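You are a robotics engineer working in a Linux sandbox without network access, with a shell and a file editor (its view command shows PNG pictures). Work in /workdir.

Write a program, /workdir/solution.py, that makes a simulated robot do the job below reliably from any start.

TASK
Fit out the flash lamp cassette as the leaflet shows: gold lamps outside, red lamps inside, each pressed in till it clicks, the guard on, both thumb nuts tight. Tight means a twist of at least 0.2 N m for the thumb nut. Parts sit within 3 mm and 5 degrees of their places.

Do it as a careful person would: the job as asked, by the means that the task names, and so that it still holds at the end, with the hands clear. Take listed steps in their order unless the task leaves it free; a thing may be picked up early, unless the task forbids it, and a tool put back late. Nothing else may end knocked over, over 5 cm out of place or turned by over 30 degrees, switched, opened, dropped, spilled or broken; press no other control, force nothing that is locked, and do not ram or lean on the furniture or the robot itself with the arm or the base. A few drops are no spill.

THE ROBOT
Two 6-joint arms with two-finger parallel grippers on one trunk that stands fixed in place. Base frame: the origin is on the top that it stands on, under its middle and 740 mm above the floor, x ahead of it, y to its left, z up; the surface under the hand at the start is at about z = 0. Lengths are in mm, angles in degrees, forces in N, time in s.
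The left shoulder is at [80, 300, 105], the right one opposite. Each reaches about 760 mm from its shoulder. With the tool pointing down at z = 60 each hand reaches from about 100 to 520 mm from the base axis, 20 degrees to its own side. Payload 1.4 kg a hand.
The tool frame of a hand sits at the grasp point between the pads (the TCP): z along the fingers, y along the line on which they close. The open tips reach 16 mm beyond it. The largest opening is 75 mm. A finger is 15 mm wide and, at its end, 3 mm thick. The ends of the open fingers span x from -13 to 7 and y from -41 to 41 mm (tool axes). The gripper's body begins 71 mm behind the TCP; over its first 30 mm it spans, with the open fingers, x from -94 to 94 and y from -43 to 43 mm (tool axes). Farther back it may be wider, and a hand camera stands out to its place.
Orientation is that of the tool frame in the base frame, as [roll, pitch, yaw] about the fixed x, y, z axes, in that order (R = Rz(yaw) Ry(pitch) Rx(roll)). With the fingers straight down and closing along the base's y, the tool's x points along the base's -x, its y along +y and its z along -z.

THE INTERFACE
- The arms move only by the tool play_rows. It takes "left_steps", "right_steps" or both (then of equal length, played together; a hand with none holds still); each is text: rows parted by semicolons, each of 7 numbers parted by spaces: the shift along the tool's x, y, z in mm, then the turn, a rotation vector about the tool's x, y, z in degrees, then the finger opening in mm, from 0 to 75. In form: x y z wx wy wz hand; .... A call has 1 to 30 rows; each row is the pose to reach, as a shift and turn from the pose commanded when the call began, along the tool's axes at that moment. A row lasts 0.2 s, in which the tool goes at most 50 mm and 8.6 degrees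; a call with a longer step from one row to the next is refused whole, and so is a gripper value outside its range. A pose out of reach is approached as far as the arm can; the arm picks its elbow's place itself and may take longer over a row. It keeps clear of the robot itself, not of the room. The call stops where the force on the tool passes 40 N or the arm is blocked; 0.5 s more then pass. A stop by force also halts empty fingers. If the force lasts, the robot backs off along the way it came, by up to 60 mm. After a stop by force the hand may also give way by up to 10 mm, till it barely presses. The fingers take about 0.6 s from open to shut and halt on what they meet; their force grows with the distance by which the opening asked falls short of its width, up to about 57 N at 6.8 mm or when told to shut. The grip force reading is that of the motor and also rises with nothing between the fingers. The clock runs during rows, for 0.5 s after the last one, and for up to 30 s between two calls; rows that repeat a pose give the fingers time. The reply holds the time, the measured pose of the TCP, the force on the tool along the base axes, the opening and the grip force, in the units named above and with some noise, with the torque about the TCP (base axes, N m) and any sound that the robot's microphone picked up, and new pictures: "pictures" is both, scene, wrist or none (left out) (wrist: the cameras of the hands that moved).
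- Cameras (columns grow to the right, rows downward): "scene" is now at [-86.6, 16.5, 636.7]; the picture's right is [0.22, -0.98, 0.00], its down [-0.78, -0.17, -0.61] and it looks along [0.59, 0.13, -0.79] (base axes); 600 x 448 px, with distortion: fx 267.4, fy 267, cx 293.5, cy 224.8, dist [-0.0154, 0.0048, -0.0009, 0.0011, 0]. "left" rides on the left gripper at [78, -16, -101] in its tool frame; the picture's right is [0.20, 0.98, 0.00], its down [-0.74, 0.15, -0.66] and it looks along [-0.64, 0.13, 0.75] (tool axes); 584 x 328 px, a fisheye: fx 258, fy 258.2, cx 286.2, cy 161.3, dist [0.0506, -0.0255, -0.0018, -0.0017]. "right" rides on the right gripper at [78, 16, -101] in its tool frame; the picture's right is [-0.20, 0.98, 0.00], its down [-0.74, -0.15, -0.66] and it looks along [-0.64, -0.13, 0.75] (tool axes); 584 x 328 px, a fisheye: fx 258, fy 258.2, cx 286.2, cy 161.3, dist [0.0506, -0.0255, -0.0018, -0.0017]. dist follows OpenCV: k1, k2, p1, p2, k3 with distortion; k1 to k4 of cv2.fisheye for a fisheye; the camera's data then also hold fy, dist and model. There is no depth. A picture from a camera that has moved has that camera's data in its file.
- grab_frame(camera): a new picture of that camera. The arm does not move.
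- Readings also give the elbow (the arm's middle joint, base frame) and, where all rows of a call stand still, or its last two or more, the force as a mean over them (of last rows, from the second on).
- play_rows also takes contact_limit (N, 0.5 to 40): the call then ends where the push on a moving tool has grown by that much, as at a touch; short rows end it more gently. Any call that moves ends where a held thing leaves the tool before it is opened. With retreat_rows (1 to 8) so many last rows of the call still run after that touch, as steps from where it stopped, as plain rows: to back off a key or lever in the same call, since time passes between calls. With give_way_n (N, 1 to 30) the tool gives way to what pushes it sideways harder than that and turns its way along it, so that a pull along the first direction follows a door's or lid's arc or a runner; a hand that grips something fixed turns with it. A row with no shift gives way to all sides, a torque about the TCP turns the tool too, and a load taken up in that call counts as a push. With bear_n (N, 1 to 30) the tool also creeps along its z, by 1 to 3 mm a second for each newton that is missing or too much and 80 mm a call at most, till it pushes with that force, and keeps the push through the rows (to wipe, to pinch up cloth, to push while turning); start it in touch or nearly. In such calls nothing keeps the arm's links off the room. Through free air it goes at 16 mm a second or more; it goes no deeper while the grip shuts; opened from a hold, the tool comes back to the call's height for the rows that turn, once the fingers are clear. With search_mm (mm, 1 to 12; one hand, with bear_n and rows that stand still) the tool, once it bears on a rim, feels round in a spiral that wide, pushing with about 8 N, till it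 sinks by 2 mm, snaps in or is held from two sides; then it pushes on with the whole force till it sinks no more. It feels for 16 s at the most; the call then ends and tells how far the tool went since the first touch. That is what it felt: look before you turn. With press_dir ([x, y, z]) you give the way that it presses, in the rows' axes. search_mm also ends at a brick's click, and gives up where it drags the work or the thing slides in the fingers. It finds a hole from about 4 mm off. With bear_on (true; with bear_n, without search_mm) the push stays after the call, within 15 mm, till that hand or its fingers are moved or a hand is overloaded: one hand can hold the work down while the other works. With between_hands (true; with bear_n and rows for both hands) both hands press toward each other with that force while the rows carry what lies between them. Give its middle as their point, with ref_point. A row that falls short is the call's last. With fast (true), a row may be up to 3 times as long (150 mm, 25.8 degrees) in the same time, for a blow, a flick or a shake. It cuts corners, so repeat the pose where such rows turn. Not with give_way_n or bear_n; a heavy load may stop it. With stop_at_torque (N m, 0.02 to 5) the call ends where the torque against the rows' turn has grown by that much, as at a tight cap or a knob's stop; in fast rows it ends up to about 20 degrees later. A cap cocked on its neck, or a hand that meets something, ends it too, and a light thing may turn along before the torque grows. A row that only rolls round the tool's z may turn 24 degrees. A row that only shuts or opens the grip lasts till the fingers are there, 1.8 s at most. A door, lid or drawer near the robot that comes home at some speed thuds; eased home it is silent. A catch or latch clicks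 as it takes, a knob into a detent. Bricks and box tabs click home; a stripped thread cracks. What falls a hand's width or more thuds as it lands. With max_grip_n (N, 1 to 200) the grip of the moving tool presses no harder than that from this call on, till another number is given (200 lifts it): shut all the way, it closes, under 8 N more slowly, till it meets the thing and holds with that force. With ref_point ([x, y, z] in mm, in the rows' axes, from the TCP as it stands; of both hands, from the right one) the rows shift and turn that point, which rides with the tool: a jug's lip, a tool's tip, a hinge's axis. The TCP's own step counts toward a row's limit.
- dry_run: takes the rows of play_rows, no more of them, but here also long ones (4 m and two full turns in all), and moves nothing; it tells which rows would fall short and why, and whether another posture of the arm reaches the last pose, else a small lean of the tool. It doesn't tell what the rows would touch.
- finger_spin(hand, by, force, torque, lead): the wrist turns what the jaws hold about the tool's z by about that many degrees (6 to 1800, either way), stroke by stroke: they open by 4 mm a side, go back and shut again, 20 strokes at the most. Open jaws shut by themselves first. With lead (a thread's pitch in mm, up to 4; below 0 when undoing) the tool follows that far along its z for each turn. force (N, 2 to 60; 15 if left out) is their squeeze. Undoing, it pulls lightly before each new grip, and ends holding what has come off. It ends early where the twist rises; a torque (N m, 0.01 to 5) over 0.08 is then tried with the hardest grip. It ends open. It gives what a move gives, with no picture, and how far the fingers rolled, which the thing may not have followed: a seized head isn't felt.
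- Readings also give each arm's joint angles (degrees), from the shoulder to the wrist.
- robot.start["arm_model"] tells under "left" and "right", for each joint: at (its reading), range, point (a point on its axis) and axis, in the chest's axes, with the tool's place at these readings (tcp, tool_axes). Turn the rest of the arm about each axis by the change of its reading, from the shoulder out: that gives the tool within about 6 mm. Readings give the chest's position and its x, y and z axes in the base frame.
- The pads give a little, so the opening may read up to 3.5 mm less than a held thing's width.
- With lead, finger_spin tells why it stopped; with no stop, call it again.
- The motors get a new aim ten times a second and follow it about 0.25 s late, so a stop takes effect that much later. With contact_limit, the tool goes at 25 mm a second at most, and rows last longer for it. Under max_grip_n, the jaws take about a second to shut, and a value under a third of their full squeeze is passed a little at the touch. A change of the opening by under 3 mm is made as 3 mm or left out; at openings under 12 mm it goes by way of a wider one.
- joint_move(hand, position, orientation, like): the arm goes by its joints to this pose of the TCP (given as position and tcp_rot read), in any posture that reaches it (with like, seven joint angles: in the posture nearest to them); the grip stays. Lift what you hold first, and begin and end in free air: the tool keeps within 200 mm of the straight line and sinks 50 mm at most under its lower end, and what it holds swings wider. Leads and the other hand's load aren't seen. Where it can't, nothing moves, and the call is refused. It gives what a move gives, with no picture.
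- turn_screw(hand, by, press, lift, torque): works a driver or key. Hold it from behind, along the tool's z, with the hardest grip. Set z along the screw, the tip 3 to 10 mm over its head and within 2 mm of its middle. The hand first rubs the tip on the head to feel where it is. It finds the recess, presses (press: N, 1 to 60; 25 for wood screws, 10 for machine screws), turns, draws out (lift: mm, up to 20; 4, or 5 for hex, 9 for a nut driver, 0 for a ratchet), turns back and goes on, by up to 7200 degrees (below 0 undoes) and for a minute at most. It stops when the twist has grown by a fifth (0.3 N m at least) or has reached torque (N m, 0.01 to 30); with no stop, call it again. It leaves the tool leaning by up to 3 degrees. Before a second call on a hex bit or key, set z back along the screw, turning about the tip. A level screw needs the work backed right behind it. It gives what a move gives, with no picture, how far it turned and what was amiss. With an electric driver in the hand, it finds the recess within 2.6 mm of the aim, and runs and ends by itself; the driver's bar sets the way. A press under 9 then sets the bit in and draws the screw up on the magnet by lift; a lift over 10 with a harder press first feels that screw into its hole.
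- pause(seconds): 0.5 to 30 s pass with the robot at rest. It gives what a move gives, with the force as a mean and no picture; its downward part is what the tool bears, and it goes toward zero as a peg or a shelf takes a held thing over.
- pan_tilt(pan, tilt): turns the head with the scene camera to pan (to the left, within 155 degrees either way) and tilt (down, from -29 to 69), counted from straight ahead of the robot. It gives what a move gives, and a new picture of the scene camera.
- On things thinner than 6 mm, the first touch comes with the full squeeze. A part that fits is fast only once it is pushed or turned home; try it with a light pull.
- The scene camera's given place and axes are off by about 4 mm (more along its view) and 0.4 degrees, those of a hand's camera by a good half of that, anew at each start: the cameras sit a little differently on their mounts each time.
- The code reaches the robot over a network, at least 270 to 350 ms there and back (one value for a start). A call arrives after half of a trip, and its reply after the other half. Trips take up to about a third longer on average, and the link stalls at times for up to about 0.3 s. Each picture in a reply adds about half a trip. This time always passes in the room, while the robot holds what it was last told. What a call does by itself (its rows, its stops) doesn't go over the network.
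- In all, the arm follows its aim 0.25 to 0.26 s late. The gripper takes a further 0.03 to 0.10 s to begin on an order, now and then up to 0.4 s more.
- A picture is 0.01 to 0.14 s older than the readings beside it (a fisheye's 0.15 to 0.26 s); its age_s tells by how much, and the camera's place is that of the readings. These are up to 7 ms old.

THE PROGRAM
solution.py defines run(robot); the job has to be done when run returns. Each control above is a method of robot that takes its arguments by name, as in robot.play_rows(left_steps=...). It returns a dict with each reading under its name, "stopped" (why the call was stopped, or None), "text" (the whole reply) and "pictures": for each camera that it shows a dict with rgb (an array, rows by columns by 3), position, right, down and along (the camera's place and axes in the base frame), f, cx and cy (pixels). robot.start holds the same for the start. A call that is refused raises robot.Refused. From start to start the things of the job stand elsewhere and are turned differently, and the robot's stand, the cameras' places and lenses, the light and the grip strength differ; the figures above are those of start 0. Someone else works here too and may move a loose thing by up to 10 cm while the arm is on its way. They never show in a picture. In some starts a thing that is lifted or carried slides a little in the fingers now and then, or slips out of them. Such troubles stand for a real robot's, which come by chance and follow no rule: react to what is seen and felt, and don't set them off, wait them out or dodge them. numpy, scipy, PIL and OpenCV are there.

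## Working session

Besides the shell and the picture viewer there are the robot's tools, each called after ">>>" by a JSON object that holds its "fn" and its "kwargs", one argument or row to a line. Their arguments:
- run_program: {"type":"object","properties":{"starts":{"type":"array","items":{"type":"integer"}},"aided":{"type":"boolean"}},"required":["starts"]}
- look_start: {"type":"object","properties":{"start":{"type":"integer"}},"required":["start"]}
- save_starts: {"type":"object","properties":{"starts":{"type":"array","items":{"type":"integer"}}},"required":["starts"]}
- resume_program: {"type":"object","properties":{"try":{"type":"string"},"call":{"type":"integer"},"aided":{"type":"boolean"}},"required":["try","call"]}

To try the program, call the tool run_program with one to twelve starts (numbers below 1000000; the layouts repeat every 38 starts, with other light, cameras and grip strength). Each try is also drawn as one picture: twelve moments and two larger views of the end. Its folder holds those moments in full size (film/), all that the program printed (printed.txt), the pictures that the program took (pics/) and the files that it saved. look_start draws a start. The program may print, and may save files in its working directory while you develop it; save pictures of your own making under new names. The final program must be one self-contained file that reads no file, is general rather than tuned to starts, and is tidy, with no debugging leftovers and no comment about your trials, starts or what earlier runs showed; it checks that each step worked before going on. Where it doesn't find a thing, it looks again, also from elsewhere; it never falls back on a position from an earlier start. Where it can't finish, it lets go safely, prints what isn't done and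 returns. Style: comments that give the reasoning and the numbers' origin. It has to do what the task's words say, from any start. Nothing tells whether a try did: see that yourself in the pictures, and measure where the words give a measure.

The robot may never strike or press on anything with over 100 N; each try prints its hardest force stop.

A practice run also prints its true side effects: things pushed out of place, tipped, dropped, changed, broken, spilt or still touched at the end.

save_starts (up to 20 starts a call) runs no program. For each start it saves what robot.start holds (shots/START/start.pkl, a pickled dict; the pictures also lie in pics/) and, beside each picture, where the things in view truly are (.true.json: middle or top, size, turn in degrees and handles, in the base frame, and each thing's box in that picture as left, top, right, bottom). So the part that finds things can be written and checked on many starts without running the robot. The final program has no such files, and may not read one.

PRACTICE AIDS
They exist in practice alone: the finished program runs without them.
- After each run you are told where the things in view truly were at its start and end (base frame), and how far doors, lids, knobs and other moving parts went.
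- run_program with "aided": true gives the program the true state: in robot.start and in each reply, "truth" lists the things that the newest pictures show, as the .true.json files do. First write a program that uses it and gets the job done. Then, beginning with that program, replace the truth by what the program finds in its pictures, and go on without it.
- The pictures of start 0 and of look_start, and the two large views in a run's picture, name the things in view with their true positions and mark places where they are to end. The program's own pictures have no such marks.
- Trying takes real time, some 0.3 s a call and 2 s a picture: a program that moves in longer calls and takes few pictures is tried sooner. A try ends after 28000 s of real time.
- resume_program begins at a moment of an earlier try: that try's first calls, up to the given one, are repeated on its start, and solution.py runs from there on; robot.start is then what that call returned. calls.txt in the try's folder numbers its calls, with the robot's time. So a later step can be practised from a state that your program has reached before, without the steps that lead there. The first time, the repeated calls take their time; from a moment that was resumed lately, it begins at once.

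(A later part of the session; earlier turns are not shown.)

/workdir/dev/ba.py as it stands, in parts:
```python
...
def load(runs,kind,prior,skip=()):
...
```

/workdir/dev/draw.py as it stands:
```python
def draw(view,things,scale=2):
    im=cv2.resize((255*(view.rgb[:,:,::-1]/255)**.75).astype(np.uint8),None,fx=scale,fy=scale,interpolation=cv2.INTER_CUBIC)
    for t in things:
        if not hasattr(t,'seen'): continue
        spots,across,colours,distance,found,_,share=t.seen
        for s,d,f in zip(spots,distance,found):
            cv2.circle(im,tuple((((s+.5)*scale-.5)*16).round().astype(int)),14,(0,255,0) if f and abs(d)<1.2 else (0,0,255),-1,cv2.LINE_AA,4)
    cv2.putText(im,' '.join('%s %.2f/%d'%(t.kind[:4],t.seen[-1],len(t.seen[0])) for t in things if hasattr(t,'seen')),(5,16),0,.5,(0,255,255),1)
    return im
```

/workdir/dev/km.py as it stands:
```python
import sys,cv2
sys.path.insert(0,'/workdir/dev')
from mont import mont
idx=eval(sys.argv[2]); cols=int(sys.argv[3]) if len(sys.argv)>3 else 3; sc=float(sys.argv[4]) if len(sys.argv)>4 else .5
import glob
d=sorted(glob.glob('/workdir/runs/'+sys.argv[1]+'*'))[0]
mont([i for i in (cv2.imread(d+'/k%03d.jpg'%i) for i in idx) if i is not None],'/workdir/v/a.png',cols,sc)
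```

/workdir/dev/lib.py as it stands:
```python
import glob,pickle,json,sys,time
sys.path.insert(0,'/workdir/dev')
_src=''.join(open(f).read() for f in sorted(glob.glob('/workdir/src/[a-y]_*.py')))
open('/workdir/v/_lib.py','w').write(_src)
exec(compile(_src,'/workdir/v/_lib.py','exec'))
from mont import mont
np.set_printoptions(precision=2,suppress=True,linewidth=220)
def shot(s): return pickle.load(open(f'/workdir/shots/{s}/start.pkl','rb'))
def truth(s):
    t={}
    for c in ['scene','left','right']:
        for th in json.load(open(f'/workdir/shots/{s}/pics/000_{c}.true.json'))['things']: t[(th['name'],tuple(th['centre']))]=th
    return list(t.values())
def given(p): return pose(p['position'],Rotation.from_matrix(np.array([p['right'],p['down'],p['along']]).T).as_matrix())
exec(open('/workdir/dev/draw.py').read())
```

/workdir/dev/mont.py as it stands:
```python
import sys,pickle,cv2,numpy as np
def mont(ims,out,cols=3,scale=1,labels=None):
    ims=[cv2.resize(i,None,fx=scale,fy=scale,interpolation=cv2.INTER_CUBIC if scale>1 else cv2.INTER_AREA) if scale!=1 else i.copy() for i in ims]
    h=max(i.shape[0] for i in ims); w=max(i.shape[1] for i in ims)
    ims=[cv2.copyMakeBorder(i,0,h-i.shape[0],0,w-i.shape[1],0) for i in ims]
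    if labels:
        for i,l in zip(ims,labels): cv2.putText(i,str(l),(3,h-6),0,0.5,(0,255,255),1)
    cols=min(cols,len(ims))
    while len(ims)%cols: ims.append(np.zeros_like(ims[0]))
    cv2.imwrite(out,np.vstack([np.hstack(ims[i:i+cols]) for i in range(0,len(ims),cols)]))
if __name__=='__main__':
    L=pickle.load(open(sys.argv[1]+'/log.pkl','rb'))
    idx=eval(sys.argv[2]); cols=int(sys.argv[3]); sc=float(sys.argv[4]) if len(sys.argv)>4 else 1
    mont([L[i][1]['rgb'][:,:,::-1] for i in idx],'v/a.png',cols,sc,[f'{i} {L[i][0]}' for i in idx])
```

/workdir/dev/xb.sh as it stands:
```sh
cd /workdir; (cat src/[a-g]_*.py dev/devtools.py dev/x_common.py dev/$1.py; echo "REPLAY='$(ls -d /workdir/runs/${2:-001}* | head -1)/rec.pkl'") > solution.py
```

```bash
cd /workdir; sed -n '/pic 01[5-9]/,$p' runs/013_start2/log.txt | cut -c1-330
```

```text
  pic 015 hover nut 1.00/48
  [  68.7] l 13 [304.7 270.3  20.7] F [-0.5 -0.4 -1. ] w 49.6 g 0   
  pic 016 down nut 0.48/56
miss [ 0.1 -0.8 -0.7  0.   0.2  0.1]
  [  70.9] l  5 [304.8 270.8  20.7] F [-0.4 -0.2 -0.1] w 25.9 g 54   
  pic 017 gripped nut 0.93/29
in hand [-1.4  0.6 22.7]
  [  73.3] l  7 [304.4 271.4  93.1] F [-0.3  0.2 -1.5] w 25.9 g 54   
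  pic 018 lifted nut 1.00/31
in hand [-1.6  0.7 23.3] ([306.0, 264.0, 82.0], -12.0, 0, [72.0, 91.0]) [305.9 271.9  69.7]
  [  78.9] l 23 [418.3 195.  102.9] F [-0.1  0.3 -1.3] w 25.9 g 54   
  pic 019 over cass 0.83/179 guar 0.97/185 nut 1.00/32
in hand [-1.5  0.7 23.3] to stud [-0.3 -3.5 25.8] ([421.0, 185.0, 94.0], 79.0, 0, [85.0, 104.0])
  [  82.5] l 12 [418.1 201.8  91.3] F [-1.8  1.  -1.8] w 25.9 g 55   
  pic 020 over cass 0.75/203 guar 0.93/203 nut 0.94/32
in hand [-1.5  0.6 23.3] to stud [-0.7  4.1 14.1] ([421.0, 193.0, 83.0], 79.0, 0, [74.0, 92.0])
  [  86.0] l 12 [418.8 201.5  82.6] F [ 0.   0.1 -1. ] w 25.9 g 54   
  pic 021 press0 cass 0.75/212 guar 0.91/200 nut 0.81/32
in hand [-1.5  0.7 23.4] to stud [-0.   3.7  5.3] ([421.0, 192.0, 74.0], 79.0, 1, [65.0, 83.0])
  [  88.7] l  8 [418.6 200.4  67.3] F [ 0.6 -0.   2.4] w 25.5 g 54 {'bear_n': 2}  
[]
  pic 022 press2 cass 0.77/225 guar 0.83/209 nut 0.59/32
in hand [-1.5  0.6 23.3] to stud [-0.2  2.9 -9.5] ([421.0, 192.0, 59.0], 79.0, 0, [50.0, 68.0])
  [  92.2] l 10 [419.2 200.3  66.8] F [ 0.8 -3.7  1.1] w 25.5 g 55 {'stop_at_torque': 0.15, 'fast': True}  
0 nut ([421.0, 192.0, 58.0], -102.0, 0, [49.0, 68.0]) [-0.04, -0.39, 0.1] [] turned [  5.    5.2   4.    2.1   1.7 179.4]
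  pic 023 turned cass 0.16/199 guar 0.88/179
  [  94.2] l  3 [421.8 205.   67.5] F [ 1.5 -1.7  0.8] w 44.8 g 0   
  [  97.2] l 11 [421.8 205.5  64.9] F [ 2.1 -0.9  0. ] w 44.8 g 0 {'fast': True}  
  [  98.8] l  3 [418.9 205.6  64.3] F [-0.1 -0.3  0.1] w 25.9 g 53   
  [ 102.8] l 10 [419.1 197.9  63.9] F [ 0.1 -2.9  0.3] w 25.9 g 54 {'stop_at_torque': 0.15, 'fast': True}  
1 nut ([421.0, 192.0, 58.0], 83.0, 0, [49.0, 67.0]) [0.13, -0.39, 0.04] [] turned [ 11.4   6.3   4.    4.7   1.6 179.6]
  pic 024 turned cass 0.29/189 guar 0.84/193
  [ 104.8] l  3 [420.8 201.3  64.8] F [ 1.2 -1.2 -0.4] w 44.8 g 0   
  [ 107.8] l 11 [421.8 205.8  70.3] F [ 4.1 -0.9  0.8] w 44.8 g 0 {'fast': True}  
  [ 109.6] l  3 [419.3 206.   69.7] F [ 0.7 -0.2  0.3] w 25.2 g 55   
  [ 114.0] l 10 [419.2 198.6  69.5] F [ 0.3 -3.6 -0.5] w 25.2 g 54 {'stop_at_torque': 0.15, 'fast': True}  
2 nut ([421.0, 192.0, 58.0], -85.0, 0, [49.0, 67.0]) [0.13, -0.02, 0.1] [] turned [ 11.1   6.5   3.3   4.3   2.1 179.7]
  pic 025 turned cass 0.33/193 guar 0.88/190
  [ 116.0] l  3 [421.3 203.7  70.5] F [ 0.4 -1.4 -0.9] w 45.1 g 0   
  [ 119.0] l 11 [420.9 205.8  69.2] F [ 1.3 -0.1 -0.5] w 45.1 g 0 {'fast': True}  
  [ 120.6] l  3 [419.2 206.5  69.1] F [ 1.6 -0.8  0.7] w 25.2 g 55   
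  [ 124.6] l 10 [419.7 198.8  69. ] F [-1.1 -2.4  0.2] w 25.2 g 54 {'stop_at_torque': 0.15, 'fast': True}  
3 nut ([421.0, 192.0, 57.0], 102.0, 0, [48.0, 66.0]) [-0.08, -0.47, 0.09] [] turned [ 11.2   6.    3.5   3.3   2.7 179. ]
  pic 026 turned cass 0.27/193 guar 0.88/191
  [ 126.5] l  3 [422.3 204.1  70.6] F [ 0.7 -1.1 -0.6] w 45.1 g 0   
  [ 129.5] l 11 [420.9 205.4  68.3] F [ 3.4 -0.8  0.7] w 45.1 g 0 {'fast': True}  
  [ 131.2] l  3 [419.  205.1  67.7] F [ 0.4 -0.2  0.1] w 25.5 g 54   
  [ 134.8] l 10 [419.6 199.9  67.5] F [ 1.8 -3.7 -0.3] w 25.2 g 54 {'stop_at_torque': 0.15, 'fast': True}  
4 nut ([421.0, 192.0, 57.0], -77.0, 0, [48.0, 66.0]) [0.1, -0.02, 0.09] [] turned [  9.    6.    3.5   3.9   2.5 179.6]
  pic 027 turned cass 0.26/187 guar 0.87/190
  [ 136.7] l  3 [422.1 203.8  70. ] F [ 0.7 -1.6 -0.4] w 45.1 g 0   
  [ 139.7] l 11 [421.7 206.5  67.2] F [ 3.2 -0.5  0.3] w 45.1 g 0 {'fast': True}  
  [ 141.3] l  3 [419.4 207.   66.8] F [ 3.6 -1.1  0.8] w 25.5 g 54   
  [ 145.3] l 10 [419.9 198.7  66.5] F [ 0.2 -2.7  0.2] w 25.9 g 54 {'stop_at_torque': 0.15, 'fast': True}  
5 nut ([421.0, 192.0, 56.0], 113.0, 0, [47.0, 65.0]) [0.08, -0.25, 0.07] [] turned [ 11.9   6.1   3.6   3.6   1.7 179.2]
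  pic 028 turned cass 0.31/192 guar 0.89/193
  [ 147.3] l  3 [422.8 204.3  68.8] F [ 1.3 -1.1 -0.6] w 44.8 g 0   
  [ 150.3] l 11 [420.8 206.4  65.8] F [ 4.  -0.9  0.7] w 44.8 g 0 {'fast': True}  
  [ 151.9] l  3 [419.1 206.6  66.5] F [ 2.1 -0.2  0.6] w 25.5 g 54   
  [ 155.5] l 10 [420.  199.   65.9] F [ 2.6 -3.6  0. ] w 25.5 g 54 {'stop_at_torque': 0.15, 'fast': True}  
6 nut ([421.0, 192.0, 56.0], -62.0, 0, [47.0, 65.0]) [0.16, 0.12, 0.09] [] turned [ 11.2   5.7   3.6   3.8   2.3 179.8]
  pic 029 turned cass 0.27/190 guar 0.88/192
  [ 157.4] l  3 [420.9 203.5  66.7] F [ 0.2 -1.2 -0.8] w 44.8 g 0   
  [ 160.5] l 11 [421.6 206.3  66.8] F [ 3.  -0.6  0.2] w 44.8 g 0 {'fast': True}  
  [ 162.1] l  3 [419.2 206.2  66.7] F [ 0.3 -0.4 -0.1] w 25.2 g 53   
  [ 165.3] l 10 [420.1 200.2  66.3] F [-1.1 -2.9  0.4] w 25.2 g 54 {'stop_at_torque': 0.15, 'fast': True}  
7 nut ([421.0, 192.0, 55.0], 126.0, 0, [46.0, 64.0]) [0.08, -0.51, 0.07] [] turned [  9.5   5.9   3.5   3.7   2.6 179.6]
  pic 030 turned cass 0.29/190 guar 0.87/187
  [ 167.2] l  3 [422.7 204.3  68.8] F [ 1.4 -1.8 -0.1] w 45.1 g 0   
  [ 170.4] l 11 [421.7 206.4  65.4] F [ 2.5 -0.4  0.5] w 45.1 g 0 {'fast': True}  
  [ 172.0] l  3 [419.7 206.4  65.3] F [-0.2 -0.2 -0. ] w 25.2 g 54   
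  [ 175.7] l 10 [420.1 199.8  64.9] F [-0.7 -2.3 -0.2] w 25.2 g 54 {'stop_at_torque': 0.15, 'fast': True}  
8 nut ([422.0, 192.0, 55.0], -51.0, 0, [46.0, 64.0]) [0.05, -0.42, 0.05] [] turned [ 10.2   6.3   3.6   3.    2.4 179.2]
  pic 031 turned cass 0.27/187 guar 0.85/191
  [ 177.6] l  3 [422.  204.1  65.4] F [ 0.9 -1.7 -0.7] w 45.1 g 0   
  [ 180.6] l 11 [420.6 206.5  67. ] F [ 3.9 -0.6  0.5] w 45.1 g 0 {'fast': True}  
  [ 182.2] l  3 [419.4 206.3  67. ] F [ 1.4 -0.4  0.3] w 25.5 g 54   
  [ 186.6] l 10 [420.2 199.7  66.5] F [-0.9 -2.5 -0.8] w 25.5 g 54 {'stop_at_torque': 0.15, 'fast': True}  
9 nut ([422.0, 192.0, 54.0], 134.0, 0, [45.0, 63.0]) [-0.16, -0.54, 0.02] [] turned [ 10.2   5.6   3.5   4.6   3.  179.3]
  pic 032 turned cass 0.28/193 guar 0.88/190
  [ 188.5] l  3 [422.8 204.4  69.3] F [ 2.8 -1.9  0.2] w 45.5 g 0   
  [ 191.6] l 11 [421.2 206.7  63.4] F [ 3.9 -0.8  0.4] w 45.5 g 0 {'fast': True}  
  [ 193.2] l  3 [419.8 207.2  64.1] F [ 3.2 -0.8  1.1] w 25.5 g 54   
  [ 197.2] l 10 [419.9 199.3  63.5] F [-3.4 -0.9  0.1] w 25.5 g 54 {'stop_at_torque': 0.15, 'fast': True}  
10 nut ([422.0, 192.0, 54.0], -44.0, 0, [45.0, 63.0]) [0.01, -0.46, 0.1] [] turned [ 11.4   6.4   3.4   4.5   1.8 179.9]
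  pic 033 turned cass 0.31/190 guar 0.85/190
  [ 199.1] l  3 [422.4 203.3  65.8] F [-1.  -0.3 -0.8] w 44.8 g 0   
  [ 202.1] l 11 [421.  206.2  64.7] F [ 2.9 -0.7  0.6] w 44.8 g 0 {'fast': True}  
  [ 203.7] l  3 [419.3 206.4  64.7] F [ 1.6 -0.2  0.3] w 25.5 g 54   
  [ 206.9] l 10 [420.2 199.5  64.3] F [-1.7 -1.8  0.8] w 25.9 g 54 {'stop_at_torque': 0.15, 'fast': True}  
11 nut ([422.0, 192.0, 53.0], 142.0, 0, [44.0, 62.0]) [-0.09, -0.56, 0.03] [] turned [ 10.5   5.7   3.6   3.9   2.8 179.3]
  pic 034 turned cass 0.29/187 guar 0.86/190
  [ 208.9] l  3 [422.5 203.   65.9] F [ 1.2 -1.6 -0.2] w 44.8 g 0   
  [ 211.9] l 11 [420.4 207.4  63.4] F [ 3.6 -0.7  0.9] w 44.8 g 0 {'fast': True}  
  [ 213.5] l  3 [420.  207.5  63.8] F [ 0.8 -0.6  0.5] w 25.2 g 54   
  [ 216.2] l 10 [424.5 203.   62.7] F [3.3 0.3 0.5] w 25.2 g 54 {'stop_at_torque': 0.15, 'fast': True} stopped in row 5 (left hand): the torque grew by the amount asked; the commanded pose is now the measured one 
12 nut ([422.0, 192.0, 53.0], 75.0, 0, [44.0, 62.0]) [-0.18, -0.11, -0.11] ['stopped in row 5 (left hand): the torque grew by the amount asked; the commanded pose is now the measured one'] turned [ 7.3 -1.9  4.8  0.7  1.3 79.1]
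  pic 035 turned cass 0.86/153 guar 0.78/256
```

```bash
cd /workdir
python3 dev/km.py 013 "[19,22,23,35]" 2 .85
```

```text
(no output)
```

View /workdir/v/a.png

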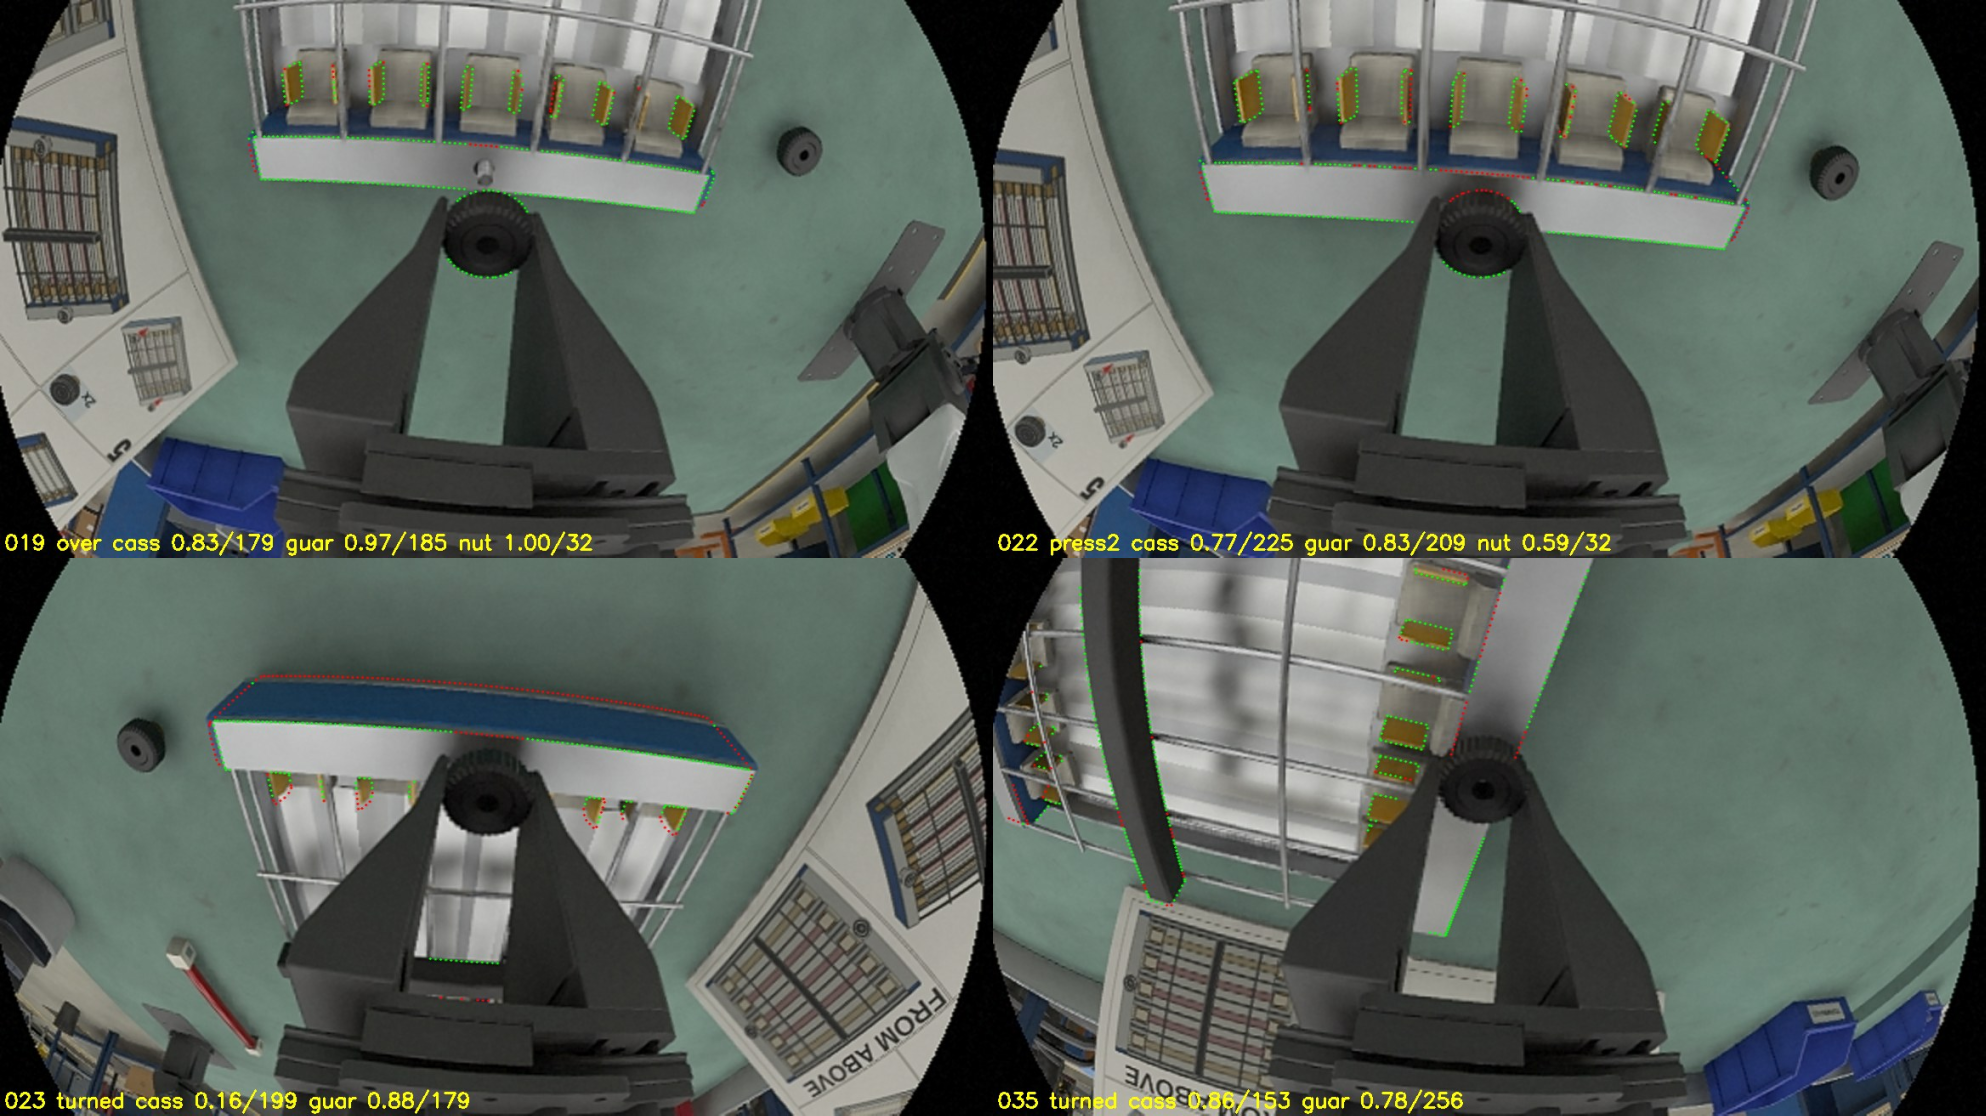

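```bash
cd /workdir && cat > dev/t25.py <<'E'
exec(open('/workdir/dev/lib.py').read())
P={r:pickle.load(open(glob.glob(f'runs/{r}*/pics.pkl')[0],'rb')) for r in('012','013')}
ims=[]
for r,i,c in (('013',19,(285,90)),('013',19,(400,90)),('013',23,(160,100)),('013',23,(410,115)),('012',19,(140,170)),('012',5,(110,150)),('012',34,(470,130)),('012',5,(470,170)),('012',3,(50,80))):
    im=P[r][i]['pic']['rgb']; x,y=c; y=max(y,45); x=max(min(x,524),60)
    ims.append(cv2.resize((255*(im[y-45:y+45,x-60:x+60,::-1]/255)**.6).astype(np.uint8),None,fx=5,fy=5,interpolation=cv2.INTER_CUBIC))
mont(ims,'v/a.png',3,1)
E
python3 dev/t25.py
```

```text
(no output)
```

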